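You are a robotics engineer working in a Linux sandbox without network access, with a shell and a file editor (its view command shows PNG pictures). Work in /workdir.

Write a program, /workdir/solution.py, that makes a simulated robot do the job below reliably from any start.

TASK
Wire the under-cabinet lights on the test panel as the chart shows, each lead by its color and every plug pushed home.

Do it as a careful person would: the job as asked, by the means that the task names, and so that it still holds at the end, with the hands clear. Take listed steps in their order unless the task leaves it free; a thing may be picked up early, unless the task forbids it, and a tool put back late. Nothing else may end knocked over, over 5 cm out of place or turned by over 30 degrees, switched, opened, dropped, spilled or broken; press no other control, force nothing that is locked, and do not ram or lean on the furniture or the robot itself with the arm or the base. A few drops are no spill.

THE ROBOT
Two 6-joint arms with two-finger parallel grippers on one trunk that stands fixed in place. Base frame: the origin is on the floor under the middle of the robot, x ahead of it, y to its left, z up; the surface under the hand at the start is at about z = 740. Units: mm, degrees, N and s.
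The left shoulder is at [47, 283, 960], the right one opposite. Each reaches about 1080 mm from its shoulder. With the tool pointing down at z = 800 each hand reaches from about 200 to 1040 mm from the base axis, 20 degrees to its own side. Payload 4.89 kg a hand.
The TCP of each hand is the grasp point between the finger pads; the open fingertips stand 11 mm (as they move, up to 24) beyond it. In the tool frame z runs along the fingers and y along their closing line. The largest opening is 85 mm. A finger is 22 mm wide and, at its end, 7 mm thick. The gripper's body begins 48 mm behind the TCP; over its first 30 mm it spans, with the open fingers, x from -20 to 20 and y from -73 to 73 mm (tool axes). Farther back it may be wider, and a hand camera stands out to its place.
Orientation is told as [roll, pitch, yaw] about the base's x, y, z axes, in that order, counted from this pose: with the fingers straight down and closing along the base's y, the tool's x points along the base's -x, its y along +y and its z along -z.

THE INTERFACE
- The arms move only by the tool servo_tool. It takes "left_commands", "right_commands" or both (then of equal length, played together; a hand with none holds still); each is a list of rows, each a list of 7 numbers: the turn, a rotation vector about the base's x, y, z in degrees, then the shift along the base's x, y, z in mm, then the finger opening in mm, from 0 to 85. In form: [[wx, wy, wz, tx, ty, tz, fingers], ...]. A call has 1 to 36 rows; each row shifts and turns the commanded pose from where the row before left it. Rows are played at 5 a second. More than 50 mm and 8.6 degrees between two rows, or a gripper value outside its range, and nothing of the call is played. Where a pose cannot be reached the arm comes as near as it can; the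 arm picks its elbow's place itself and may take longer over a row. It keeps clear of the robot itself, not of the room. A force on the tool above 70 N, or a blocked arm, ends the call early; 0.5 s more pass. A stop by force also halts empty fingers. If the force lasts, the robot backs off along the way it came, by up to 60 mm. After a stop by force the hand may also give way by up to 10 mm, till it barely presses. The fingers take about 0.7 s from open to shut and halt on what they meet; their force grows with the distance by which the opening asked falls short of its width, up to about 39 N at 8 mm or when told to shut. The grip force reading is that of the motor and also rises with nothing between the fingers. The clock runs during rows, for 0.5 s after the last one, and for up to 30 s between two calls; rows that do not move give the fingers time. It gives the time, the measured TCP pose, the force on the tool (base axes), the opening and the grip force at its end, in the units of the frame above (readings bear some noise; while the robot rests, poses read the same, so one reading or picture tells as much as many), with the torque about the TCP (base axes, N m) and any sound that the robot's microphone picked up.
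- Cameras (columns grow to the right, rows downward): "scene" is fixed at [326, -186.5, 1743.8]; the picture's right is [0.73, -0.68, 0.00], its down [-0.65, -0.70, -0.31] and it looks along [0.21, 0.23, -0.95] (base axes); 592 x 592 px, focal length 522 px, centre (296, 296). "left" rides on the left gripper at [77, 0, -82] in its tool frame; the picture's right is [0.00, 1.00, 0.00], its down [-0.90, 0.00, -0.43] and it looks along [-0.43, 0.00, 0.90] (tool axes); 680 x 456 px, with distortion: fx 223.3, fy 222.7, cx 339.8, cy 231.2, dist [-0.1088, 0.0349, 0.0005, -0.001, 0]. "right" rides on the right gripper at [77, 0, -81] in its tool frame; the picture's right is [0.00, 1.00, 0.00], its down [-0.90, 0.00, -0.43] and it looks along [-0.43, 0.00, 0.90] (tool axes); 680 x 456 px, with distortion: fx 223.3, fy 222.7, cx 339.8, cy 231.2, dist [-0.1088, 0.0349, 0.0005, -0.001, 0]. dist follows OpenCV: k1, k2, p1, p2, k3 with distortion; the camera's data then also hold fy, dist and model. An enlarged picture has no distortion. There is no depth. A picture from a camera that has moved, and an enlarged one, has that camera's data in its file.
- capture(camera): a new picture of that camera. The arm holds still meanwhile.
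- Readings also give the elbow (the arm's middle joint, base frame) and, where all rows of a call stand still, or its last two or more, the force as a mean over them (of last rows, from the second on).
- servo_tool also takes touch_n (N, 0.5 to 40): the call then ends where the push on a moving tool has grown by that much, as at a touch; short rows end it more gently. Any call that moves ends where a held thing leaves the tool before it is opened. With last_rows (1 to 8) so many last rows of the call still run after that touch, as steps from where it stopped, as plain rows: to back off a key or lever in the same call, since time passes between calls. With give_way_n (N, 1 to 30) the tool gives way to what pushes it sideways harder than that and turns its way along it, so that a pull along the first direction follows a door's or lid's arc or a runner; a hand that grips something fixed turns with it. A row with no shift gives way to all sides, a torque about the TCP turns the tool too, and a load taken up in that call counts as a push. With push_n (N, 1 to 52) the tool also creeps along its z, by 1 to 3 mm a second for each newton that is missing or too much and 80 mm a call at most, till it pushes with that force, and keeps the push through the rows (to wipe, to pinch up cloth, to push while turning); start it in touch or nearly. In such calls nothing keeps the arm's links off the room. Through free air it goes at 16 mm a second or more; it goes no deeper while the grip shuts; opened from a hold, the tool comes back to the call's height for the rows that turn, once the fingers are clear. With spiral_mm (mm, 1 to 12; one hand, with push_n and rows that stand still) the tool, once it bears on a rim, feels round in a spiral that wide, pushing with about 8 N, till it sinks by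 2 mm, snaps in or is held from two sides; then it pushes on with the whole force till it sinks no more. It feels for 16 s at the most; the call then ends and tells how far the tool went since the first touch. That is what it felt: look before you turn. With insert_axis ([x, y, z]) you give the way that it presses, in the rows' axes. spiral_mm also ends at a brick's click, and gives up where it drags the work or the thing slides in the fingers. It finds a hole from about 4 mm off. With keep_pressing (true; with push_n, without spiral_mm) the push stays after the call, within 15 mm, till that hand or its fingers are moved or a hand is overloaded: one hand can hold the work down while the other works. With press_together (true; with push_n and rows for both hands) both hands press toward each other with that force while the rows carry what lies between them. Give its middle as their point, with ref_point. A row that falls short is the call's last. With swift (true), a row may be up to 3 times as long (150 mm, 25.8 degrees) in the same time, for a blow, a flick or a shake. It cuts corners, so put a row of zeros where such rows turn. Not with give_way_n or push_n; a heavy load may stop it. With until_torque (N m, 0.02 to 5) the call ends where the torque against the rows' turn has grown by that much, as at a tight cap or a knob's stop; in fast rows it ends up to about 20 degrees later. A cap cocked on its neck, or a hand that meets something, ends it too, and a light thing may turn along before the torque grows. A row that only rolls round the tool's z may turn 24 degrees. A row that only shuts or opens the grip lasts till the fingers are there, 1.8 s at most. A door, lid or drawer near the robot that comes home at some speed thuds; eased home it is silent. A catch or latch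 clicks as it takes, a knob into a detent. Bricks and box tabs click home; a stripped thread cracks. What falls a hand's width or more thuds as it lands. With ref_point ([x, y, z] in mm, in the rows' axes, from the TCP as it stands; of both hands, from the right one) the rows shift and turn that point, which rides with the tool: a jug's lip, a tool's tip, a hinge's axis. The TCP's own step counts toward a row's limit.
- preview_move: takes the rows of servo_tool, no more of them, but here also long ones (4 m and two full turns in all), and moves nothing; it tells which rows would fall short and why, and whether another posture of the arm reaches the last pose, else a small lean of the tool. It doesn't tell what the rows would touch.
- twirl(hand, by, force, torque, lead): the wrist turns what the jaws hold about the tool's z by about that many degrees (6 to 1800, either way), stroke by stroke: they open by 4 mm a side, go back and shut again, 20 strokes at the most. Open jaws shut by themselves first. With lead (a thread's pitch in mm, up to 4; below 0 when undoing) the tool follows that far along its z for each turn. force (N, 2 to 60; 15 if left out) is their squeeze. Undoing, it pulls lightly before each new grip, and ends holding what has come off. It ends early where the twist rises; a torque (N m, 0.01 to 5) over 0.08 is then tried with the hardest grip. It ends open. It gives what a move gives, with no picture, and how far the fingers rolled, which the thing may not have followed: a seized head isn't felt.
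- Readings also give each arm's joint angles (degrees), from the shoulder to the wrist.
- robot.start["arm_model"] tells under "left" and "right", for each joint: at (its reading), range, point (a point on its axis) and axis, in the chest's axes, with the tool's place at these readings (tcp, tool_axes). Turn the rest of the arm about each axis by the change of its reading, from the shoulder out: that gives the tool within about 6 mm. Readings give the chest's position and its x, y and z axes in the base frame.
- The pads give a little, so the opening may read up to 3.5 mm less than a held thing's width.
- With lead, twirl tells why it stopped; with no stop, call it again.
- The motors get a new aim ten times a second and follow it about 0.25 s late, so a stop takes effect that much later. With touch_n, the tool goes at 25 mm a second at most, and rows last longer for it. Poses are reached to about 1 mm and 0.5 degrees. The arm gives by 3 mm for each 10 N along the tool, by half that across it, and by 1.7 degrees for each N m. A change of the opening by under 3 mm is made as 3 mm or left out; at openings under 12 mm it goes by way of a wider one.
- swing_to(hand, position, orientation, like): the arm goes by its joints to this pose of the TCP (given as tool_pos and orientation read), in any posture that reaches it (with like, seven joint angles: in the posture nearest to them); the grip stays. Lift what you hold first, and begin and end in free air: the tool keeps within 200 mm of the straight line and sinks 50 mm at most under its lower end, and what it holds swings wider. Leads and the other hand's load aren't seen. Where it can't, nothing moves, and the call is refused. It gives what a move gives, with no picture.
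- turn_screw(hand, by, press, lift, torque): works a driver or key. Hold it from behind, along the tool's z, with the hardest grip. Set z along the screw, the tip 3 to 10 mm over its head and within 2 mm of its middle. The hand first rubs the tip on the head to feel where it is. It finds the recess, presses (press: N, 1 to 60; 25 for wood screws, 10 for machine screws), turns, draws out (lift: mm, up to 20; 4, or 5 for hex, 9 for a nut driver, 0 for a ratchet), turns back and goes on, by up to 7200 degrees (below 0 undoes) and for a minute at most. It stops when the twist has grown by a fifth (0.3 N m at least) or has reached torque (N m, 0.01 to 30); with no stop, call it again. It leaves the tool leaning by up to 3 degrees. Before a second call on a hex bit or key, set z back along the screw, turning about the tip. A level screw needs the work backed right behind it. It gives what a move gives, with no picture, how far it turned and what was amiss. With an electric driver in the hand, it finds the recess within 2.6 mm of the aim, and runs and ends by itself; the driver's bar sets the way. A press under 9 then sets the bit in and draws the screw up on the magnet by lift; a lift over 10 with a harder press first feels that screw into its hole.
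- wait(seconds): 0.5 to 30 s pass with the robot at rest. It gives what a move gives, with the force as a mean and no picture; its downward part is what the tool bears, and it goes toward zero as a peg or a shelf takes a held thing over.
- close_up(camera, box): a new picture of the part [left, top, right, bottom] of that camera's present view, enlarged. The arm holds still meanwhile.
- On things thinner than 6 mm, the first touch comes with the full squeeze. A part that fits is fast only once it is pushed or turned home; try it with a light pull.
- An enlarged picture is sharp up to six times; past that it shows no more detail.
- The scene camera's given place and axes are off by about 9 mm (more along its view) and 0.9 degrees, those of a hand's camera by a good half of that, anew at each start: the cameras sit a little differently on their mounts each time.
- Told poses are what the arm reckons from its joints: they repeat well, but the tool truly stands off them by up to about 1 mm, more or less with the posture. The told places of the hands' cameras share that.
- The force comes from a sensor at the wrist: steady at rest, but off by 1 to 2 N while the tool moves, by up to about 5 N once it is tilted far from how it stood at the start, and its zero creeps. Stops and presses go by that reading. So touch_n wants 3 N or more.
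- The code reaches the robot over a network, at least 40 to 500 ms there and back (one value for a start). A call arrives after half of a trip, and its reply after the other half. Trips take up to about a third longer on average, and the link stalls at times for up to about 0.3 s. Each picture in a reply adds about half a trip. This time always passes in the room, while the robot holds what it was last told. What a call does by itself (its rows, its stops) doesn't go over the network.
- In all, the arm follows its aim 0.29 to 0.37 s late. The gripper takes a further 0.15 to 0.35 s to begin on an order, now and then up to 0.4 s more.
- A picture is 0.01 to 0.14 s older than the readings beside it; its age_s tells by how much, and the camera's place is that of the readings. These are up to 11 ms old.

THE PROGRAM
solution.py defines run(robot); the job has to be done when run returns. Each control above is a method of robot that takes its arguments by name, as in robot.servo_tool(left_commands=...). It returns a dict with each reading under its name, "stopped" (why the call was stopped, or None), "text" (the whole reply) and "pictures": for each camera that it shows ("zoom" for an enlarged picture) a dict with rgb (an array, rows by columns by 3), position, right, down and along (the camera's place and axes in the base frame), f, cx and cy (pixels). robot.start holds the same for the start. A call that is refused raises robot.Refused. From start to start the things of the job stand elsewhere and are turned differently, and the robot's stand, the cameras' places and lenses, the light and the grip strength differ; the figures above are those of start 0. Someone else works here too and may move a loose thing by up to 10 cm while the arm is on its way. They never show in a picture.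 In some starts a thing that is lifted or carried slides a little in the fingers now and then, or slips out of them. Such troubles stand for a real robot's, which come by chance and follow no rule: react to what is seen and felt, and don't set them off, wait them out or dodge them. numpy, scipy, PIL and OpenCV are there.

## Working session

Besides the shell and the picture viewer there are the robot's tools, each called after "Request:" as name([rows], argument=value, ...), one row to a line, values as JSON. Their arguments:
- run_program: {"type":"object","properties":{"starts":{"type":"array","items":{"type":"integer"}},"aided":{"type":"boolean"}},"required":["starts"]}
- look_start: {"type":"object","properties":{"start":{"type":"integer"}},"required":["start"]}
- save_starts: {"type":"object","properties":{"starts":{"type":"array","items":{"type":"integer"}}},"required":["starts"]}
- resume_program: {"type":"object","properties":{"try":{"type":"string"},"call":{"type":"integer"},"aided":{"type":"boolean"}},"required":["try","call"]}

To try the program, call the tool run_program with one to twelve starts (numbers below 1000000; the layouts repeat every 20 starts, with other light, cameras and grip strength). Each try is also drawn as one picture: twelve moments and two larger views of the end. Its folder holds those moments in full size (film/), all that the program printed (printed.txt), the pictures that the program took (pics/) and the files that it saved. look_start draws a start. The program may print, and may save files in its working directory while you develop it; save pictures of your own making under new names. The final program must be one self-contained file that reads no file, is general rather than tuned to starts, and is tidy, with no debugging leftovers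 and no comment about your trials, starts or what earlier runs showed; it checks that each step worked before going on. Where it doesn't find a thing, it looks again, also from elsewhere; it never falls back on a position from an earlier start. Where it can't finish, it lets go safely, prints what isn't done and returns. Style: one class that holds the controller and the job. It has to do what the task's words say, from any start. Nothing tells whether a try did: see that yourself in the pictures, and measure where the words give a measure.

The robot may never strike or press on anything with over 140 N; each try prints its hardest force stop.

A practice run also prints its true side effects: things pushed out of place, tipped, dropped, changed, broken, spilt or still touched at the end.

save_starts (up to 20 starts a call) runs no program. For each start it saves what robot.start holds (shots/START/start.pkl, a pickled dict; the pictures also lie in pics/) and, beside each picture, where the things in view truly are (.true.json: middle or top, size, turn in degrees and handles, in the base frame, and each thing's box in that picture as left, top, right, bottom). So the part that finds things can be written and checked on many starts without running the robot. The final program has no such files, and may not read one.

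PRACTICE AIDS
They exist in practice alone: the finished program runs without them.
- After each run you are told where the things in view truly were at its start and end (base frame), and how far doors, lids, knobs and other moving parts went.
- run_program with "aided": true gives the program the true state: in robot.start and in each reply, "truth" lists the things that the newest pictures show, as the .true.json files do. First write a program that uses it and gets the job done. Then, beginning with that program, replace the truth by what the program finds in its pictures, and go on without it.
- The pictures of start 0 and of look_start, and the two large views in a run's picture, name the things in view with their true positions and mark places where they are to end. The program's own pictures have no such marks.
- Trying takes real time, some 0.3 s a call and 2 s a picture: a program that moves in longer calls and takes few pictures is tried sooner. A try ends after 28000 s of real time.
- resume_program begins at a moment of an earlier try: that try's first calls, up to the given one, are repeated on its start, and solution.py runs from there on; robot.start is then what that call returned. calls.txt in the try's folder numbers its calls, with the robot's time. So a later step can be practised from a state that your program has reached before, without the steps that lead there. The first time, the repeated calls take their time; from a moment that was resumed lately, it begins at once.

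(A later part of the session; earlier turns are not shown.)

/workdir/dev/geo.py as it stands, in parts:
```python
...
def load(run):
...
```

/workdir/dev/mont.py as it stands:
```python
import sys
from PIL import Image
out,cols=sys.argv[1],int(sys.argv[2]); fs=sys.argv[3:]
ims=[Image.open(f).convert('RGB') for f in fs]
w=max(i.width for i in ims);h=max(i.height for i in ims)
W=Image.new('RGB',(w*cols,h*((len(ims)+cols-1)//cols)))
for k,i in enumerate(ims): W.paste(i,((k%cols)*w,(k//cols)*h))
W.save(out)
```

```bash
cd /workdir; grep -v "^  " runs/008_start3/log.txt | cut -c1-260
```

```text
69 SURVEY 1 sb0 w  c2 [[-65, 115, -11], [-50, 199, -9]] | w  c2 [[-114, 24, 27], [-77, -52, 25]] | w  c3 [[-46, -390, 7], [-59, -306, 9]] | y  c2 [[-124, -149, 17], [-99, -229, 15]] | b  c3 [[-53, 71, -1], [-52, 155, 1]]
69 RELAY white [-251.  -87.] 0 right -57 to [-330  -10] -90 0.08
77 cord [-251.   -87.2] [0.4 0.3] 0.98
102 SURVEY 2 sb0 w  c2 [[-65, 115, -11], [-50, 199, -9]] | w  c2 [[-161, 22, -7], [-171, -51, 7]] | w  c3 [[-59, -306, 9], [-47, -390, 5]] | y  c2 [[-124, -149, 17], [-99, -229, 15]] | b  c3 [[-53, 71, -1], [-52, 155, 1]]
102 RELAY yellow [-274. -240.] 0 right -74 to [-306  300] -90 0.96
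111 cord [-273.7 -240.5] [0. 0.] 1.0
154 SURVEY 5 sb1 w  c2 [[-171, -50, 7], [-162, 24, -5]] | w  c3 [[-65, 117, -9], [-50, 201, -7]] | w  c3 [[-59, -305, 9], [-47, -389, 5]] | b  c4 [[-54, 68, -9], [-52, 153, -3]]
154 PLUG white [ -47. -389.    5.] 5 right PANTRY
164 plug [ -47. -389.    5.] [ -47.8 -384.8    9. ] 0.85
191 SURVEY 8 sb2 w  c2 [[-162, 21, -7], [-172, -53, 5]] | w  c2 [[-65, 114, -11], [-50, 198, -9]] | w  c6 [[-59, -308, 7], [-52, -385, 15]] | y  c6 [[-175, -338, 21], [-224, -388, 5]] | b  c3 [[-52, 155, 1], [-53, 71, -1]]
191 RELAY yellow [-255. -459.] -8 right -79 to [-306  300] -90 0.95
203 cord [-254.5 -458.8] [0.8 1.2] 0.12
207 SURVEY 9 sb3 w  c2 [[-162, 22, -7], [-171, -51, 7]] | w  c2 [[-66, 115, -11], [-50, 199, -7]] | w  c6 [[-59, -307, 7], [-52, -384, 15]] | y  c6 [[-173, -339, 15], [-223, -388, -1]] | b  c3 [[-53, 71, -1], [-52, 155, 1]]
207 RELAY yellow [-298. -452.] 8 right -40 to [-306  300] -90 0.97
216 cord [-297.8 -452.4] [-1.1  4.9] 0.48
226 SURVEY 10 sb4 w  c2 [[-162, 22, -7], [-171, -52, 5]] | w  c2 [[-65, 115, -9], [-50, 199, -7]] | w  c6 [[-59, -307, 7], [-51, -384, 15]] | y  c7 [[-173, -340, 15], [-223, -388, 1]] | b  c3 [[-53, 71, -1], [-52, 155, 3]]
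226 RELAY yellow [-252. -432.] -14 right -78 to [-306  300] -90 0.96
235 cord [-252.2 -432.3] [5.5 3.2] 0.16
239 SURVEY 11 sb5 w  c2 [[-162, 22, -7], [-171, -52, 5]] | w  c3 [[-65, 115, -9], [-49, 198, -9]] | w  c6 [[-59, -307, 7], [-51, -384, 15]] | y  c7 [[-173, -339, 17], [-223, -388, 3]] | b  c3 [[-52, 71, -1], [-52, 155, 3]]
239 RELAY yellow [-313. -440.] 14 right -55 to [-306  300] -90 0.97
248 cord [-313.2 -440.1] [-0.6  4.4] 0.69
279 SURVEY 12 sb6 w  c2 [[-162, 22, -7], [-171, -52, 5]] | w  c7 [[-65, 115, -11], [-50, 198, -9]] | w  c3 [[-60, -307, 11], [-53, -384, 11]] | y  c27 [[-139, 199, -133], [-119, 232, -161]] | b  c3 [[-53, 71, -1], [-51, 155, 3]]
279 PLUG white [ -53. -384.   11.] 11 right PANTRY
288 plug [ -53. -384.   11.] [ -53.2 -380.    11.5] 0.96
297 socket {'PANTRY': array([   0.        , -354.89285421,   30.36250973])}
314 SURVEY 13 sb0 w PANTRY c3 [[-60, -306, 7]] | w  c6 [[-65, 115, -11], [-51, 199, -7]] | w  c2 [[-162, 22, -7], [-171, -51, 7]] | y  c26 [[-139, 199, -133], [-119, 232, -159]] | b  c3 [[-53, 71, -1], [-52, 155, 1]]
314 PLUG white [ -60. -306.    7.] 7 right 3
322 plug [ -60. -306.    7.] [ -60.5 -302.5    8.5] 0.96
334 socket {'3': array([  0.        , -79.88663721,  30.13256788])}
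360 SURVEY 15 sb0 w 3>PANTRY c3 [] | w  c2 [[-171, -50, 7], [-162, 24, -5]] | w  c6 [[-65, 117, -9], [-50, 201, -5]] | y  c6 [[-139, 200, -131], [-118, 235, -143]] | b  c4 [[-54, 68, -9], [-52, 153, -3]]
360 PLUG white [-162.   24.   -5.] -5 right 1
367 plug [-162.   24.   -5.] [-161.2   21.8   -8. ] 0.9
378 socket {'1': array([0.00000000e+00, 1.58953667e-02, 2.97953472e+01])}
402 SURVEY 17 sb0 w 3>PANTRY c3 [] | w 1 c2 [[-157, -65, -37]] | w  c6 [[-66, 117, -9], [-50, 200, -7]] | y  c7 [[-139, 200, -131], [-118, 235, -143]] | b  c5 [[-54, 68, -9], [-52, 153, -3]]
402 RELAY black [-227.  111.] -1 left -91 to [-354  300] -90 0.91
414 cord [-227.2  111.3] [-0.5  1. ] 0.93
452 SURVEY 19 sb0 w 3>PANTRY c3 [] | w 1 c2 [[-155, -69, -45]] | w  c5 [[-88, 124, -13], [-50, 200, -7]] | y  c7 [[-152, 210, -141], [-126, 237, -171]] | b  c2 [[-190, 267, 5], [-184, 326, -13]]
452 PLUG white [-155.  -69.  -45.] -45 right RANGE
460 plug [-155.  -69.  -45.] [-154.8  -71.   -47. ] 0.86
472 socket {'RANGE': array([   0.        , -259.9990859 ,   30.42925406])}
498 SURVEY 21 sb0 w 3>PANTRY c3 [] | w 1>RANGE c3 [] | w  c5 [[-88, 124, -13], [-50, 200, -7]] | y  c14 [[-152, 210, -143], [-126, 237, -169]] | b  c2 [[-190, 267, 5], [-184, 326, -15]]
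498 RELAY white [-236.  205.] 0 left -109 to [-342  -10] -90 0.01
511 cord [-235.9  205.4] [-0.1  1.1] 0.98
549 SURVEY 23 sb0 w 3>PANTRY c3 [] | w 1>RANGE c2 [] | w  c2 [[-171, 20, -1], [-171, -45, 1]] | y  c22 [[-174, 206, -151], [-133, 241, -155]] | b  c2 [[-190, 267, 5], [-184, 326, -15]]
549 PLUG white [-171.   20.   -1.] -1 right 2
557 plug [-171.   20.   -1.] [-170.8   18.5   -2. ] 0.9
568 socket {'2': array([  0.        , -39.99553728,  30.29257107])}
587 SURVEY 24 sb0 w 3>PANTRY c3 [] | w 1>RANGE c3 [] | w 2 c2 [[-148, -62, -3]] | y  c24 [[-175, 205, -153], [-132, 240, -155]] | b  c2 [[-190, 266, 5], [-188, 328, -15]]
587 PLUG white [-148.  -62.   -3.] -3 right SINK
596 plug [-148.  -62.   -3.] [-148.2  -61.2   -2. ] 0.79
607 socket {'SINK': array([   0.        , -164.80428219,   30.50452948])}
625 SURVEY 25 sb0 w 3>PANTRY c4 [] | w 1>RANGE c3 [] | w 2>SINK c3 [] | y  c33 [[-175, 205, -153], [-133, 240, -155]] | b  c2 [[-190, 266, 5], [-188, 328, -15]]
625 RELAY yellow [-105.  334.] 3 left -18 to [-270  160] -90 0.04
638 cord [-105.   334.1] [ 1.  -6.6] 0.14
665 SURVEY 28 sb1 w 3>PANTRY c3 [] | w 1>RANGE c3 [] | w 2>SINK c2 [] | y  c25 [[-174, 206, -151]] | b  c2 [[-190, 267, 5], [-184, 326, -15]]
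665 RELAY yellow [-91. 346.] 0 left -52 to [-270  160] -90 0.02
675 cord [-90.7 346.4] [0. 0.] 0.0
702 SURVEY 31 sb2 w 3>PANTRY c4 [] | w 1>RANGE c3 [] | w 2>SINK c3 [] | y  c25 [[-175, 205, -153], [-133, 240, -155]] | b  c2 [[-190, 267, 7]]
702 RELAY yellow [-67. 275.] -17 left -82 to [-270  160] -90 0.0
713 cord [-67.3 274.8] [0. 0.] 0.0
729 SURVEY 33 sb3 w 3>PANTRY c3 [] | w 1>RANGE c3 [] | w 2>SINK c2 [] | y  c14 [[-175, 205, -151], [-133, 241, -157]] | b  c2 [[-191, 266, 3], [-184, 325, -17]]
729 RELAY yellow [-98. 356.] 8 left -37 to [-270  160] -90 0.03
740 cord [-98.5 356.4] [0. 0.] 0.0
744 SURVEY 34 sb4 w 3>PANTRY c4 [] | w 1>RANGE c3 [] | w 2>SINK c3 [] | y  c24 [[-175, 205, -153], [-132, 240, -155]] | b  c2 [[-190, 266, 5], [-188, 328, -15]]
744 RELAY yellow [-67. 265.] -16 left -92 to [-270  160] -90 0.0
755 cord [-67.3 264.7] [-6.1 -3.8] 0.04
771 SURVEY 36 sb5 w 3>PANTRY c3 [] | w 1>RANGE c3 [] | w 2>SINK c2 [] | y  c15 [[-174, 206, -151], [-133, 241, -157]] | b  c3 [[-191, 266, 3], [-185, 326, -15]]
771 RELAY yellow [-120.  347.] 14 left -88 to [-270  160] -90 0.0
783 cord [-120.1  346.9] [-1.4 -4. ] 0.06
800 SURVEY 38 sb6 w 3>PANTRY c3 [] | w 1>RANGE c3 [] | w 2>SINK c2 [] | y  c14 [[-174, 206, -151], [-133, 241, -157]] | b  c2 [[-190, 267, 5], [-185, 326, -15]]
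800 RELAY yellow [-84. 336.] 0 left -58 to [-270  160] -90 0.02
812 cord [-83.5 335.9] [0. 0.] 0.0
828 SURVEY 40 sb7 w 3>PANTRY c3 [] | w 1>RANGE c3 [] | w 2>SINK c2 [] | y  c15 [[-174, 206, -151], [-132, 241, -155]] | b  c2 [[-190, 267, 5], [-184, 326, -15]]
828 RELAY yellow [-84. 335.] 0 left -55 to [-270  160] -90 0.02
839 cord [-83.8 335.3] [0. 0.] 0.0
855 SURVEY 42 sb8 w 3>PANTRY c3 [] | w 1>RANGE c3 [] | w 2>SINK c2 [] | y  c14 [[-174, 206, -151], [-133, 241, -155]] | b  c3 [[-185, 326, -15], [-191, 266, 3]]
855 RELAY yellow [-72. 306.] -8 left -78 to [-270  160] -90 0.01
867 cord [-72.  306.3] [0. 0.] 0.0
883 SURVEY 44 sb9 w 3>PANTRY c3 [] | w 1>RANGE c3 [] | w 2>SINK c2 [] | y  c15 [[-174, 206, -151], [-133, 241, -155]] | b  c3 [[-191, 266, 3], [-184, 326, -15]]
883 RELAY yellow [-105.  360.] 8 left -14 to [-270  160] -90 0.04
895 cord [-105.   359.7] [0. 0.] 0.0
922 SURVEY 47 sb10 w 3>PANTRY c4 [] | w 1>RANGE c4 [] | w 2>SINK c3 [] | y  c25 [[-175, 205, -153], [-114, 326, 125]] | b  c2 [[-187, 330, -7], [-190, 268, 11]]
922 RELAY yellow [-112.  279.] -6 left -152 to [-270  160] -90 0.03
934 cord [-111.5  278.8] [1.8 0.9] 0.09
952 SURVEY 49 sb11 w 3>PANTRY c3 [] | w 1>RANGE c3 [] | w 2>SINK c2 [] | y  c23 [[-174, 206, -151], [-132, 241, -155]] | b  c2 [[-190, 267, 5], [-182, 325, -17]]
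952 RELAY yellow [-119.  374.] 14 left -118 to [-270  160] -90 0.01
965 cord [-118.6  373.7] [0. 0.] 0.0
969 SURVEY 50 sb12 w 3>PANTRY c4 [] | w 1>RANGE c3 [] | w 2>SINK c3 [] | y  c27 [[-175, 205, -153], [-133, 240, -155]] | b  c2 [[-190, 267, 7], [-188, 329, -15]]
969 RELAY yellow [-96. 355.] 6 left -97 to [-270  160] -90 0.0
979 cord [-96.1 355. ] [0. 0.] 0.0
```

```bash
cd /workdir; grep -v "^  " runs/008_start5/log.txt | cut -c1-200 | grep -v SURVEY; ls -la --time-style=full-iso runs/008_start3/log.txt runs/008_start5/log.txt runs/008_start3/sv01.pkl runs/008_start5/sv01.pkl
```

```text
68 RELAY white [-295. -287.] -8 right -97 to [-414   70] -90 0.96
77 cord [-295. -287.] [0. 0.] 0.99
105 RELAY yellow [-273. -281.] 0 left -68 to [-354  430] -90 1.12
119 cord [-273.1 -280.7] [0. 0.] 1.0
150 PLUG white [-41. -27. -15.] -15 left 3
157 plug [-41. -27. -15.] [-41.5 -27.5 -13.5] 0.64
167 socket {'3': array([  0.        , -79.68917751,  30.23197842])}
184 PLUG white [ -63. -111.   -9.] -9 right PANTRY
196 plug [ -63. -111.   -9.] [ -63.8 -110.    -7. ] 0.86
207 socket {'PANTRY': array([   0.        , -354.95990324,   30.75093746])}
224 RELAY white [-419.  104.] 0 left -109 to [-270   10] -90 0.01
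237 cord [-419.3  104.3] [0.3 0.9] 0.94
264 PLUG white [-100.   37.   -5.] -5 left 1
271 plug [-100.   37.   -5.] [-100.2   36.2   -6.5] 0.85
281 socket {'1': array([ 0.        ,  0.35174561, 30.15367699])}
299 PLUG white [-99. -24.  11.] 11 right RANGE
311 plug [-99. -24.  11.] [-99.5 -23.2  12.5] 0.95
323 socket {'RANGE': array([   0.        , -259.72340775,   30.38602924])}
343 RELAY white [-260.  325.] 0 left -97 to [-342  -10] -90 0.0
356 cord [-259.6  325.1] [ 1.  -0.1] 0.99
383 PLUG white [-171.   26.   -3.] -3 left 2
390 plug [-171.   26.   -3.] [-170.5   25.8   -3.5] 0.81
401 socket {'2': array([  0.        , -39.76411581,  30.0888567 ])}
419 DRAW white [-200.  -45.] 85 left -30 to [-241.  -53.] 23
427 cord [-199.6  -44.9] [-0.9  0.5] 0.96
447 PLUG white [-172.  -54.    5.] 5 right SINK
460 plug [-172.  -54.    5.] [-172.  -54.    5.] 0.81
471 socket {'SINK': array([   0.        , -164.9341054 ,   30.46154881])}
488 RELAY black [-218.  175.] 0 left -93 to [-366  290] -90 0.91
502 cord [-218.4  175.3] [-0.4  2. ] 0.99
527 RELAY yellow [-357.  429.] 0 left -92 to [-270  160] -90 0.0
537 cord [-357.3  428.5] [-0.4  2. ] 1.0
564 PLUG yellow [-103.  190.   -3.] -3 left SENSOR
573 plug [-103.  190.   -3.] [-103.5  189.    -4.5] 0.94
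583 socket {'SENSOR': array([  0.        , 155.25373411,  30.24387836])}
602 PLUG yellow [-95. 126.   9.] 9 left DOOR
610 plug [-95. 126.   9.] [-96.  125.8   9. ] 0.93
620 socket {'DOOR': array([ 0.        , 39.94217062, 30.26451159])}
638 PLUG black [-203.  320.  -15.] -15 left DRIVER
647 plug [-203.  320.  -15.] [-202.   321.5   -9. ] 0.83
658 socket {'DRIVER': array([  0.        , 235.14819336,  30.42204666])}
675 PLUG black [-169.  207.  -55.] -55 left POWER
684 plug [-169.  207.  -55.] [-168.2  206.   -53. ] 0.82
695 socket {'POWER': array([ 0.        , 80.19245625, 30.18919849])}
717 inspect PANTRY [ -13.2 -355.    -1. ] 0.96
719 inspect RANGE [ -13.2 -260.2   -2. ] 0.97
720 inspect SINK [ -13.5 -165.    -2. ] 0.95
722 inspect 3 [-14.  -79.8   1. ] 0.92
731 inspect 2 [-13.2 -40.2   0. ] 0.98
732 inspect 1 [-12.8  -0.2   0. ] 0.97
734 inspect DOOR [-13.2  40.2  -1. ] 0.94
735 inspect POWER [-13.5  79.8  -2. ] 0.51
737 inspect SENSOR [-13.2 155.2   0. ] 0.96
739 inspect DRIVER [-12.8 235.5   2. ] 0.75
-rw-r--r-- 1 agent agent   32888 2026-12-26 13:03:47.014755733 +0000 runs/008_start3/log.txt
-rw-r--r-- 1 agent agent 2167759 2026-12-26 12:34:01.621098428 +0000 runs/008_start3/sv01.pkl
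-rw-r--r-- 1 agent agent   31671 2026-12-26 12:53:56.662730833 +0000 runs/008_start5/log.txt
-rw-r--r-- 1 agent agent 2116930 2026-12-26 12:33:59.957354998 +0000 runs/008_start5/sv01.pkl
```

```bash
cd /workdir; awk '/^102 RELAY/,/^279 PLUG/' runs/008_start3/log.txt | cut -c1-260; python dev/mont.py pics/m.png 2 runs/008_start3/sv05.png runs/008_start3/sv08.png runs/008_start3/sv12.png runs/008_start3/sv50.png
```

```text
102 RELAY yellow [-274. -240.] 0 right -74 to [-306  300] -90 0.96
  111 r n12 [-275.4, -241.3, 109.7, 0.2, 0.0, -74.7] [-0.1, -0.4, 0.3] gap 15.5 
111 cord [-273.7 -240.5] [0. 0.] 1.0
  112 r n4 [-275.2, -241.1, 35.2, 0.0, 0.1, -74.7] [-0.5, -0.2, 0.5] gap 15.5 
  114 r n11 [-274.7, -240.6, 24.8, 0.0, 0.0, -74.7] [-0.4, -0.1, 0.2] gap 15.5 {'touch_n': 3} stopped in row 8 (right hand): the force on the tool changed by as much as was asked; the commanded pose now lies on the row's line, as far along as t
  116 r n2 [-273.6, -241.2, 25.6, 0.0, 0.1, -74.7] [-0.1, -0.3, 0.4] gap 15.5 
  117 r n3 [-273.7, -241.2, 25.5, 0.0, 0.1, -74.2] [-0.6, -0.2, 0.3] gap 2.3 
  125 r n36 [-92.6, 287.1, 284.8, 0.2, 0.0, -89.7] [-0.5, -0.1, -0.3] gap 2.3  right hand out of reach, approached as far as the arm can: row 36 (row 36: joint 3 at its end (1 is at the shoulder); short by 12.0 mm and 0.0 degrees
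  129 r n13 [-149.7, 287.5, 60.5, -0.1, 0.3, -90.2] [-0.4, -0.1, 0.5] gap 2.3 
  131 r n9 [-150.2, 287.1, 28.3, -0.2, 0.3, -90.2] [-0.7, -0.3, 0.9] gap 2.1 {'touch_n': 4}
  133 r n3 [-150.2, 287.1, 28.3, -0.2, 0.3, -90.2] [-0.3, -0.1, 0.5] gap 16.0 
  134 r n3 [-150.2, 287.2, 99.8, -0.1, 0.3, -90.2] [0.4, -0.1, -0.2] gap 16.4 
  138 r n15 [-150.1, -20.2, 489.8, 0.2, 0.2, -0.1] [0.0, 0.0, -0.5] gap 16.4 
  144 r n5 [-120.0, -170.2, 449.6, 0.2, 0.2, -0.1] [0.0, 0.4, -0.6] gap 16.0 
  151 r n10 [-239.7, -510.4, 379.9, 0.3, 0.1, -0.1] [-0.2, -0.1, -0.3] gap 16.0 
  154 l n11 [-119.3, 128.2, 449.5, 0.1, -0.1, -0.0] [-0.1, 0.6, 0.1] gap 85.3 
154 SURVEY 5 sb1 w  c2 [[-171, -50, 7], [-162, 24, -5]] | w  c3 [[-65, 117, -9], [-50, 201, -7]] | w  c3 [[-59, -305, 9], [-47, -389, 5]] | b  c4 [[-54, 68, -9], [-52, 153, -3]]
154 PLUG white [ -47. -389.    5.] 5 right PANTRY
  162 l n11 [-240.4, 528.2, 380.3, -0.2, -0.2, -0.0] [0.1, -0.4, 0.1] gap 85.3 
  164 r n10 [-46.4, -389.9, 109.4, -0.1, 0.1, 4.8] [-0.4, 0.3, 0.4] gap 22.1 
164 plug [ -47. -389.    5.] [ -47.8 -384.8    9. ] 0.85
  166 r n4 [-49.3, -385.5, 36.4, -0.2, 0.2, 9.0] [-0.8, -0.8, 3.0] gap 22.5 
  167 r n11 [-49.1, -385.6, 36.4, -0.1, 0.2, 9.0] [-0.3, 0.2, 0.8] gap 22.5 {'touch_n': 3} stopped in row 3 (right hand): the force on the tool changed by as much as was asked; the commanded pose now lies on the row's line, as far along as t
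  168 r n2 [-49.8, -385.0, 37.4, -0.1, 0.2, 9.0] [0.0, 0.1, -0.1] gap 22.1 
  170 r n3 [-50.0, -384.9, 100.0, -0.1, 0.2, 8.9] [0.0, 0.4, -0.8] gap 22.1 
  174 r n15 [-150.4, -20.4, 489.6, -0.1, 0.0, -0.1] [0.0, 0.0, -0.4] gap 22.1 
  181 r n5 [-120.3, -170.1, 449.2, 0.0, 0.0, -0.1] [0.2, 0.1, 0.0] gap 22.5 
  188 r n10 [-239.8, -510.8, 379.5, 0.1, -0.1, -0.1] [0.1, 0.2, 0.1] gap 22.1  heard: thud, thud
  191 l n11 [-120.5, 127.2, 449.7, 0.1, -0.1, -0.0] [-0.2, 0.1, 0.0] gap 85.3 
191 SURVEY 8 sb2 w  c2 [[-162, 21, -7], [-172, -53, 5]] | w  c2 [[-65, 114, -11], [-50, 198, -9]] | w  c6 [[-59, -308, 7], [-52, -385, 15]] | y  c6 [[-175, -338, 21], [-224, -388, 5]] | b  c3 [[-52, 155, 1], [-53, 71, -1]]
191 RELAY yellow [-255. -459.] -8 right -79 to [-306  300] -90 0.95
  200 l n11 [-240.5, 527.2, 381.5, -0.2, -0.2, -0.0] [0.1, -0.3, 0.2] gap 85.3 
  203 r n12 [-255.1, -460.0, 110.0, -0.3, 0.0, -79.1] [-0.1, -0.3, 0.5] gap 16.0 
203 cord [-254.5 -458.8] [0.8 1.2] 0.12
  207 r n15 [-150.8, -21.3, 489.9, -0.1, -0.1, 0.0] [0.2, -0.4, -0.1] gap 16.0 
207 SURVEY 9 sb3 w  c2 [[-162, 22, -7], [-171, -51, 7]] | w  c2 [[-66, 115, -11], [-50, 199, -7]] | w  c6 [[-59, -307, 7], [-52, -384, 15]] | y  c6 [[-173, -339, 15], [-223, -388, -1]] | b  c3 [[-53, 71, -1], [-52, 155, 1]]
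207 RELAY yellow [-298. -452.] 8 right -40 to [-306  300] -90 0.97
  216 r n15 [-298.7, -454.3, 110.2, -0.1, -0.1, -40.4] [-0.1, 0.0, 0.5] gap 16.0 
216 cord [-297.8 -452.4] [-1.1  4.9] 0.48
  218 r n4 [-299.9, -449.3, 35.6, -0.1, -0.1, -40.4] [-0.2, 0.0, 0.3] gap 16.0 
  220 r n11 [-299.4, -449.8, 28.0, 0.0, -0.1, -40.4] [-0.3, -0.1, 1.6] gap 16.0 {'touch_n': 3} stopped in row 6 (right hand): the force on the tool changed by as much as was asked; the commanded pose now lies on the row's line, as far along as t
  221 r n2 [-299.0, -447.4, 28.8, -0.1, -0.1, -40.9] [-0.4, -0.5, 0.0] gap 16.0 
  222 r n3 [-299.2, -447.3, 100.1, 0.0, -0.2, -40.9] [-0.3, 0.1, -0.3] gap 16.0 
  226 r n16 [-150.1, -19.3, 490.6, 0.0, 0.2, -0.2] [-0.5, -0.3, 0.1] gap 16.0 
226 SURVEY 10 sb4 w  c2 [[-162, 22, -7], [-171, -52, 5]] | w  c2 [[-65, 115, -9], [-50, 199, -7]] | w  c6 [[-59, -307, 7], [-51, -384, 15]] | y  c7 [[-173, -340, 15], [-223, -388, 1]] | b  c3 [[-53, 71, -1], [-52, 155, 3]]
226 RELAY yellow [-252. -432.] -14 right -78 to [-306  300] -90 0.96
  235 r n15 [-253.2, -431.6, 109.9, 0.0, 0.0, -78.3] [0.2, -0.3, 0.4] gap 16.0 
235 cord [-252.2 -432.3] [5.5 3.2] 0.16
  239 r n15 [-149.7, -18.1, 490.3, 0.0, 0.0, -0.3] [-0.4, -0.3, -0.3] gap 16.0 
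239 SURVEY 11 sb5 w  c2 [[-162, 22, -7], [-171, -52, 5]] | w  c3 [[-65, 115, -9], [-49, 198, -9]] | w  c6 [[-59, -307, 7], [-51, -384, 15]] | y  c7 [[-173, -339, 17], [-223, -388, 3]] | b  c3 [[-52, 71, -1], [-52, 155, 3]]
239 RELAY yellow [-313. -440.] 14 right -55 to [-306  300] -90 0.97
  248 r n15 [-313.9, -438.7, 109.8, 0.1, 0.1, -55.7] [-0.2, 0.2, 0.7] gap 16.0 
248 cord [-313.2 -440.1] [-0.6  4.4] 0.69
  250 r n4 [-313.6, -433.4, 35.9, 0.1, 0.1, -55.7] [-0.3, -0.3, 0.5] gap 16.0 
  252 r n11 [-313.6, -433.7, 24.6, 0.1, 0.1, -55.7] [0.4, 0.0, 0.7] gap 16.0 {'touch_n': 3} stopped in row 8 (right hand): the force on the tool changed by as much as was asked; the commanded pose now lies on the row's line, as far along as t
  254 r n2 [-313.9, -435.9, 25.6, 0.1, 0.1, -55.7] [0.2, 0.1, -0.2] gap 16.0 
  255 r n3 [-313.9, -435.9, 25.6, 0.1, 0.1, -55.7] [0.0, 0.1, 0.0] gap 2.7 
  264 r n36 [-102.1, 112.4, 341.9, -0.2, 0.0, -79.9] [-0.2, -0.3, -0.3] gap 2.7 
  266 r n11 [-68.3, 235.2, 341.6, 0.1, 0.0, -86.5] [-0.3, -0.1, -0.2] gap 2.7  right hand out of reach, approached as far as the arm can: row 6 (row 6: joint 3 at its end (1 is at the shoulder); short by 17.0 mm and 1.0 degrees)
  270 r n17 [-150.1, 235.3, 59.9, -0.1, 0.1, -90.5] [0.2, 0.1, 0.4] gap 2.7 
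  272 r n9 [-149.8, 235.4, 28.1, -0.1, 0.1, -90.5] [-0.1, -0.3, 2.0] gap 2.7 {'touch_n': 4}
  274 r n3 [-149.8, 235.4, 28.2, -0.1, 0.1, -90.5] [0.0, -0.1, 0.7] gap 16.0 
  275 r n3 [-149.8, 235.3, 99.4, -0.1, 0.1, -90.5] [0.2, -0.3, -0.1] gap 16.0 
  279 r n15 [-149.5, -19.9, 489.0, 0.3, 0.1, -0.4] [0.0, 0.5, 0.2] gap 16.0 
279 SURVEY 12 sb6 w  c2 [[-162, 22, -7], [-171, -52, 5]] | w  c7 [[-65, 115, -11], [-50, 198, -9]] | w  c3 [[-60, -307, 11], [-53, -384, 11]] | y  c27 [[-139, 199, -133], [-119, 232, -161]] | b  c3 [[-53, 71, -1], [-51, 155, 3]]
279 PLUG white [ -53. -384.   11.] 11 right PANTRY
```

View /workdir/pics/m.png

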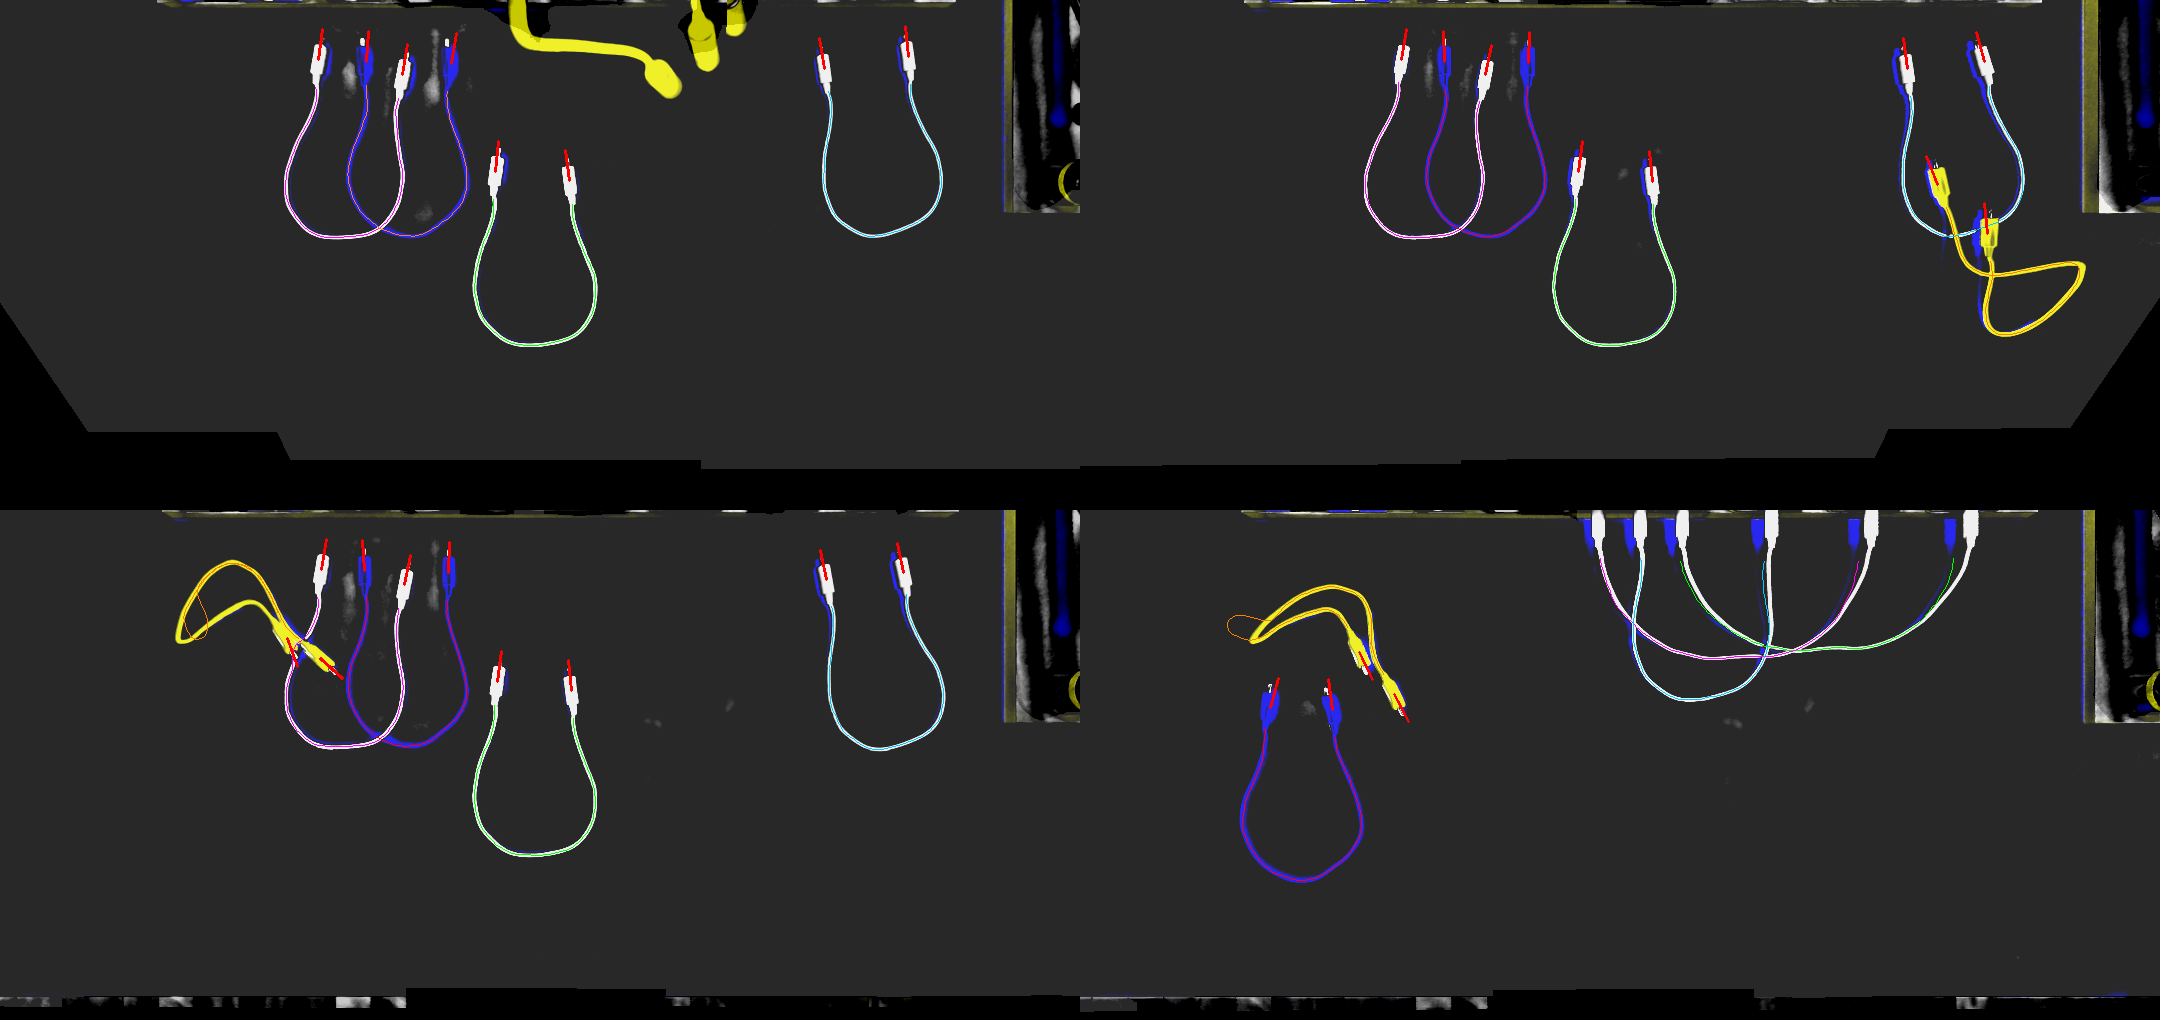

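View /workdir/runs/008_start3/film.png

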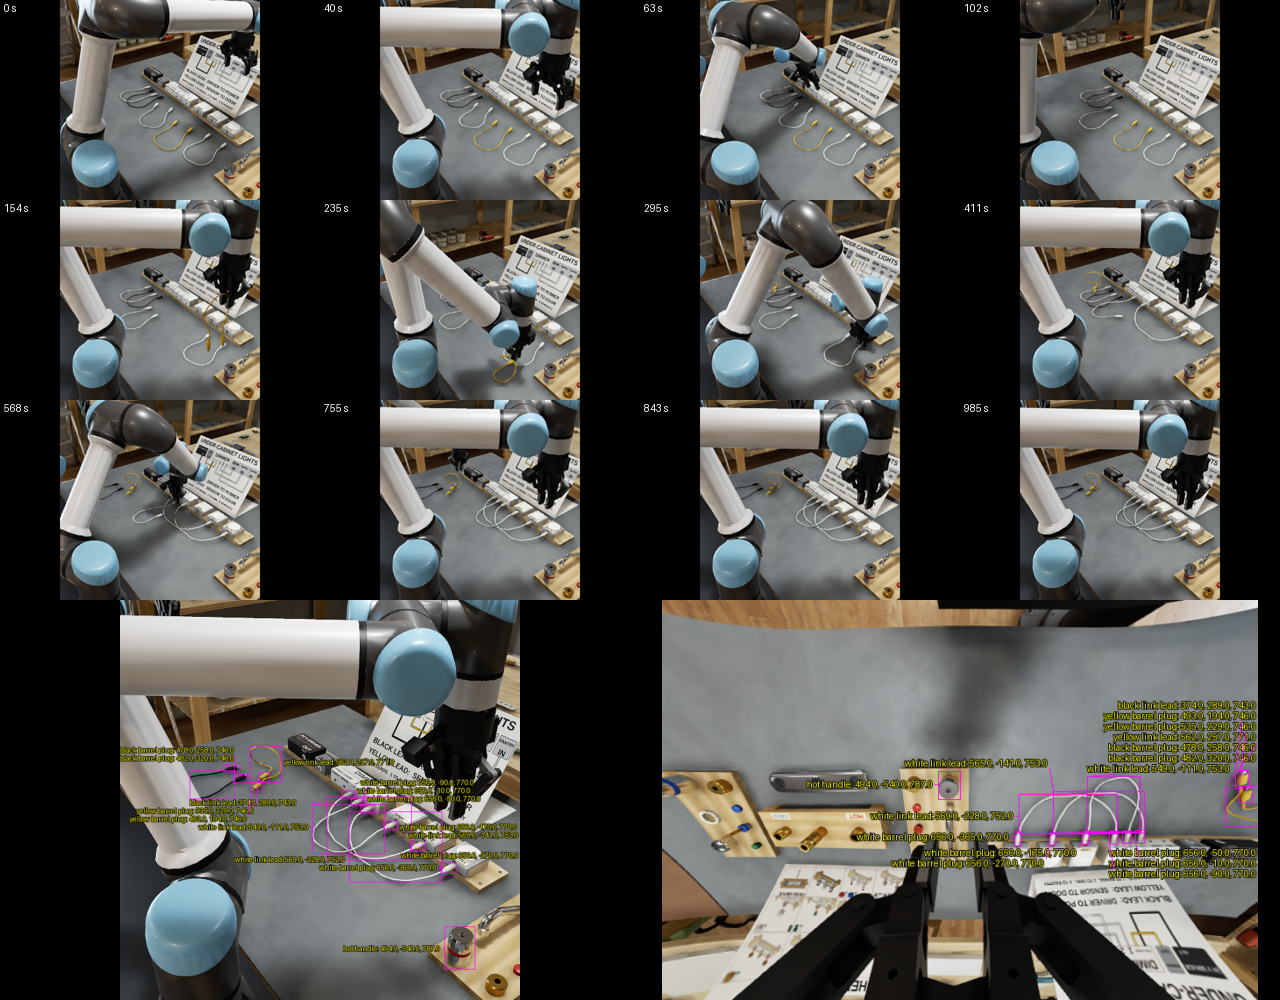

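```bash
cd /workdir; awk '/^383 PLUG/,/^488 RELAY/' runs/008_start5/log.txt | grep -v SURVEY | cut -c1-190; python dev/mont.py pics/m.png 2 runs/008_start5/sv10.png runs/008_start5/sv11.png runs/008_start5/sv03.png runs/008_start5/sv17.png; python - <<'EOF'
import pickle,numpy as np
s=pickle.load(open('shots/3/start.pkl','rb'))
for k,v in s['arm_model']['right'].items(): print(k,np.round(v,2).tolist())
print(s['chest position'])
EOF
```

```text
383 PLUG white [-171.   26.   -3.] -3 left 2
  390 l n10 [-170.4, 27.0, 109.7, 0.0, 0.2, -2.9] [0.0, 0.8, 0.9] gap 22.4 
390 plug [-171.   26.   -3.] [-170.5   25.8   -3.5] 0.81
  392 l n4 [-172.1, 26.6, 35.3, 0.0, 0.1, -3.4] [0.2, 1.0, 0.4] gap 22.4 
  394 l n11 [-172.0, 26.5, 24.5, 0.0, 0.1, -3.4] [0.2, 1.2, 1.2] gap 22.4 {'touch_n': 3} stopped in row 8 (left hand): the force on the tool changed by as much as was asked; the commanded po
  396 l n2 [-172.2, 25.5, 25.5, 0.0, 0.1, -3.4] [0.3, 1.6, 0.3] gap 22.4 
  398 l n3 [-172.2, 25.4, 25.5, 0.0, 0.1, -3.4] [0.4, 1.5, 0.4] gap 12.3 
  401 l n14 [-36.5, -40.1, 49.0, 0.2, 0.2, -0.3] [0.1, 1.4, 0.0] gap 12.3 
401 socket {'2': array([  0.        , -39.76411581,  30.0888567 ])}
  403 l n3 [-27.7, -40.2, 48.9, 0.2, 0.2, -0.3] [-0.5, 1.5, 0.0] gap 12.3 
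  406 l n14 [-13.9, -39.9, 49.4, 0.3, 0.8, -0.3] [-13.3, 3.5, 2.9] gap 12.3 {'touch_n': 20} heard: snap
  408 l n3 [-14.0, -39.8, 49.3, 0.1, 0.4, -0.4] [-4.6, 0.1, 0.3] gap 12.3 
  409 l n3 [-14.1, -39.8, 49.3, 0.2, 0.3, -0.3] [-0.5, 1.1, -3.2] gap 12.3 
  410 l n3 [-14.1, -39.8, 49.3, 0.2, 0.2, -0.3] [-0.7, 1.4, -0.3] gap 12.3 
  412 l n18 [-14.1, -39.8, 49.2, 0.2, 0.1, -0.3] [-0.3, 1.4, 0.0] gap 12.3 {'touch_n': 3} stopped in row 4 (left hand): the force on the tool changed by as much as was asked; the commanded p
  413 l n2 [-14.1, -40.0, 49.2, 0.2, 0.1, 0.2] [-0.8, 0.8, -0.1] gap 12.3 
  415 l n3 [-14.1, -40.0, 49.2, 0.2, 0.1, 0.2] [-0.8, 1.5, 0.0] gap 22.0 
  416 l n3 [-14.5, -40.1, 99.9, 0.2, 0.1, 0.2] [0.2, 1.0, -0.2] gap 22.0 
  419 l n12 [-150.6, -19.9, 490.2, 0.1, 0.1, 0.2] [-0.4, 1.3, 0.1] gap 22.0 
419 DRAW white [-200.  -45.] 85 left -30 to [-241.  -53.] 23
  427 l n10 [-200.1, -45.4, 110.1, 0.1, -0.1, -29.9] [-0.1, 1.0, 0.7] gap 16.1 
427 cord [-199.6  -44.9] [-0.9  0.5] 0.96
  429 l n4 [-200.9, -45.0, 36.2, 0.1, -0.1, -29.8] [0.2, 1.4, 0.2] gap 16.1 
  431 l n11 [-201.4, -44.4, 24.7, 0.1, -0.1, -29.8] [0.3, 0.8, 1.1] gap 16.1 {'touch_n': 3} stopped in row 8 (left hand): the force on the tool changed by as much as was asked; the commanded
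  432 l n2 [-200.3, -44.5, 25.7, -0.1, 0.3, -29.8] [-0.3, 0.9, 0.1] gap 16.1 
  434 l n3 [-200.2, -44.6, 25.7, -0.1, 0.3, -29.8] [-0.2, 0.8, 0.1] gap 3.3 
  437 l n11 [-240.3, -53.2, 76.4, -0.1, 0.0, 22.5] [0.7, 1.4, 0.5] gap 3.3 
  439 l n3 [-240.2, -53.3, 60.3, -0.1, 0.0, 22.5] [-0.1, 1.2, 0.9] gap 3.3 
  441 l n9 [-240.4, -53.1, 28.4, 0.0, 0.0, 22.4] [-0.4, 1.3, 0.7] gap 3.3 {'touch_n': 4}
  443 l n3 [-240.4, -53.1, 28.5, 0.0, 0.0, 22.5] [-0.2, 1.4, 0.7] gap 16.1 
  444 l n3 [-240.5, -53.1, 100.1, -0.1, -0.1, 22.5] [-0.3, 1.0, -0.2] gap 16.1 
  447 l n10 [-150.5, -19.9, 489.5, -0.3, 0.2, 0.0] [-0.5, 1.3, 0.4] gap 16.1 
447 PLUG white [-172.  -54.    5.] 5 right SINK
  456 l n13 [-339.9, 430.4, 380.2, -0.3, 0.2, 0.0] [0.2, 1.5, -0.1] gap 16.1 
  460 r n16 [-171.6, -54.3, 109.2, -0.1, 0.0, 4.7] [-1.6, -1.2, -0.7] gap 22.0 
460 plug [-172.  -54.    5.] [-172.  -54.    5.] 0.81
  462 r n4 [-173.8, -55.0, 34.9, -0.1, 0.0, 4.6] [-1.3, -1.2, 0.3] gap 22.0 
  464 r n11 [-173.8, -54.8, 24.5, 0.0, 0.0, 4.6] [-0.8, -0.4, -0.4] gap 22.0 {'touch_n': 3} stopped in row 8 (right hand): the force on the tool changed by as much as was asked; the commande
  465 r n2 [-173.6, -53.9, 25.5, 0.0, 0.0, 5.1] [-1.7, -0.3, -1.0] gap 22.0 
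  467 r n3 [-173.6, -53.9, 25.5, 0.0, 0.0, 5.1] [-1.6, -0.3, -1.0] gap 12.1 
  471 r n15 [-37.3, -165.3, 49.2, 0.2, 0.2, 0.3] [-0.9, -0.6, -0.5] gap 12.1 
471 socket {'SINK': array([   0.        , -164.9341054 ,   30.46154881])}
  472 r n3 [-28.2, -165.3, 49.2, 0.2, 0.2, 0.3] [-1.1, 0.0, -0.8] gap 12.1 
  476 r n14 [-13.5, -165.1, 49.8, 0.1, 0.7, 0.3] [-14.2, -2.5, 3.8] gap 12.1 {'touch_n': 20} heard: snap
  477 r n3 [-13.6, -165.2, 49.7, 0.2, 0.4, 0.3] [-4.3, -0.3, -1.8] gap 12.1 
  478 r n3 [-13.7, -165.2, 49.7, 0.2, 0.2, 0.3] [-1.4, -0.9, -3.6] gap 12.1 
  480 r n3 [-13.7, -165.1, 49.7, 0.2, 0.2, 0.3] [-2.0, -0.7, -1.1] gap 12.1 
  481 r n18 [-13.7, -165.2, 49.7, 0.2, 0.1, 0.3] [-1.3, -0.6, -0.7] gap 12.1 {'touch_n': 3} stopped in row 4 (right hand): the force on the tool changed by as much as was asked; the commande
  482 r n2 [-13.7, -165.0, 49.7, -0.1, 0.2, -0.1] [-0.5, 2.3, -0.6] gap 12.1 
  484 r n3 [-13.1, -166.0, 49.6, -0.1, 0.2, -0.1] [-1.1, -1.0, -0.7] gap 22.0 
  485 r n3 [-13.3, -166.2, 99.4, -0.1, 0.2, -0.1] [-0.8, -0.8, -0.6] gap 22.0 
  488 r n12 [-150.8, -19.8, 490.4, -0.1, 0.1, -0.1] [-1.4, -1.1, -0.5] gap 22.0 
488 RELAY black [-218.  175.] 0 left -93 to [-366  290] -90 0.91
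at [-5.81, 15.8, 0.0, 81.62, 97.42, 90.01, -5.81]
range [[-170.0, 170.0], [-95.0, 112.0], [0.0, 0.0], [2.0, 164.0], [-66.0, 273.0], [-170.0, 170.0], [-175.0, 175.0]]
point [[60.0, -420.0, 0.0], [74.0, -282.7, 0.0], [74.0, -282.7, 0.0], [175.9, -424.8, 408.9], [562.6, -464.1, 358.3], [575.4, -337.8, 358.3], [674.9, -347.9, 258.3]]
axis [[0.0, 0.0, 1.0], [0.1, 0.99, 0.0], [0.0, 0.0, 0.0], [0.1, 0.99, 0.0], [-0.1, -0.99, 0.0], [-0.99, 0.1, -0.0], [0.0, -0.0, -1.0]]Traceback (most recent call last):
  File "<stdin>", line 3, in <module>
    return _wrapfunc(a, 'round', decimals=decimals, out=out)
    return _wrapit(obj, method, *args, **kwds)
    result = getattr(arr, method)(*args, **kwds)
numpy._core._exceptions._UFuncOutputCastingError: Cannot cast ufunc 'multiply' output from dtype('float64') to dtype('bool') with casting rule 'same_kind'
```

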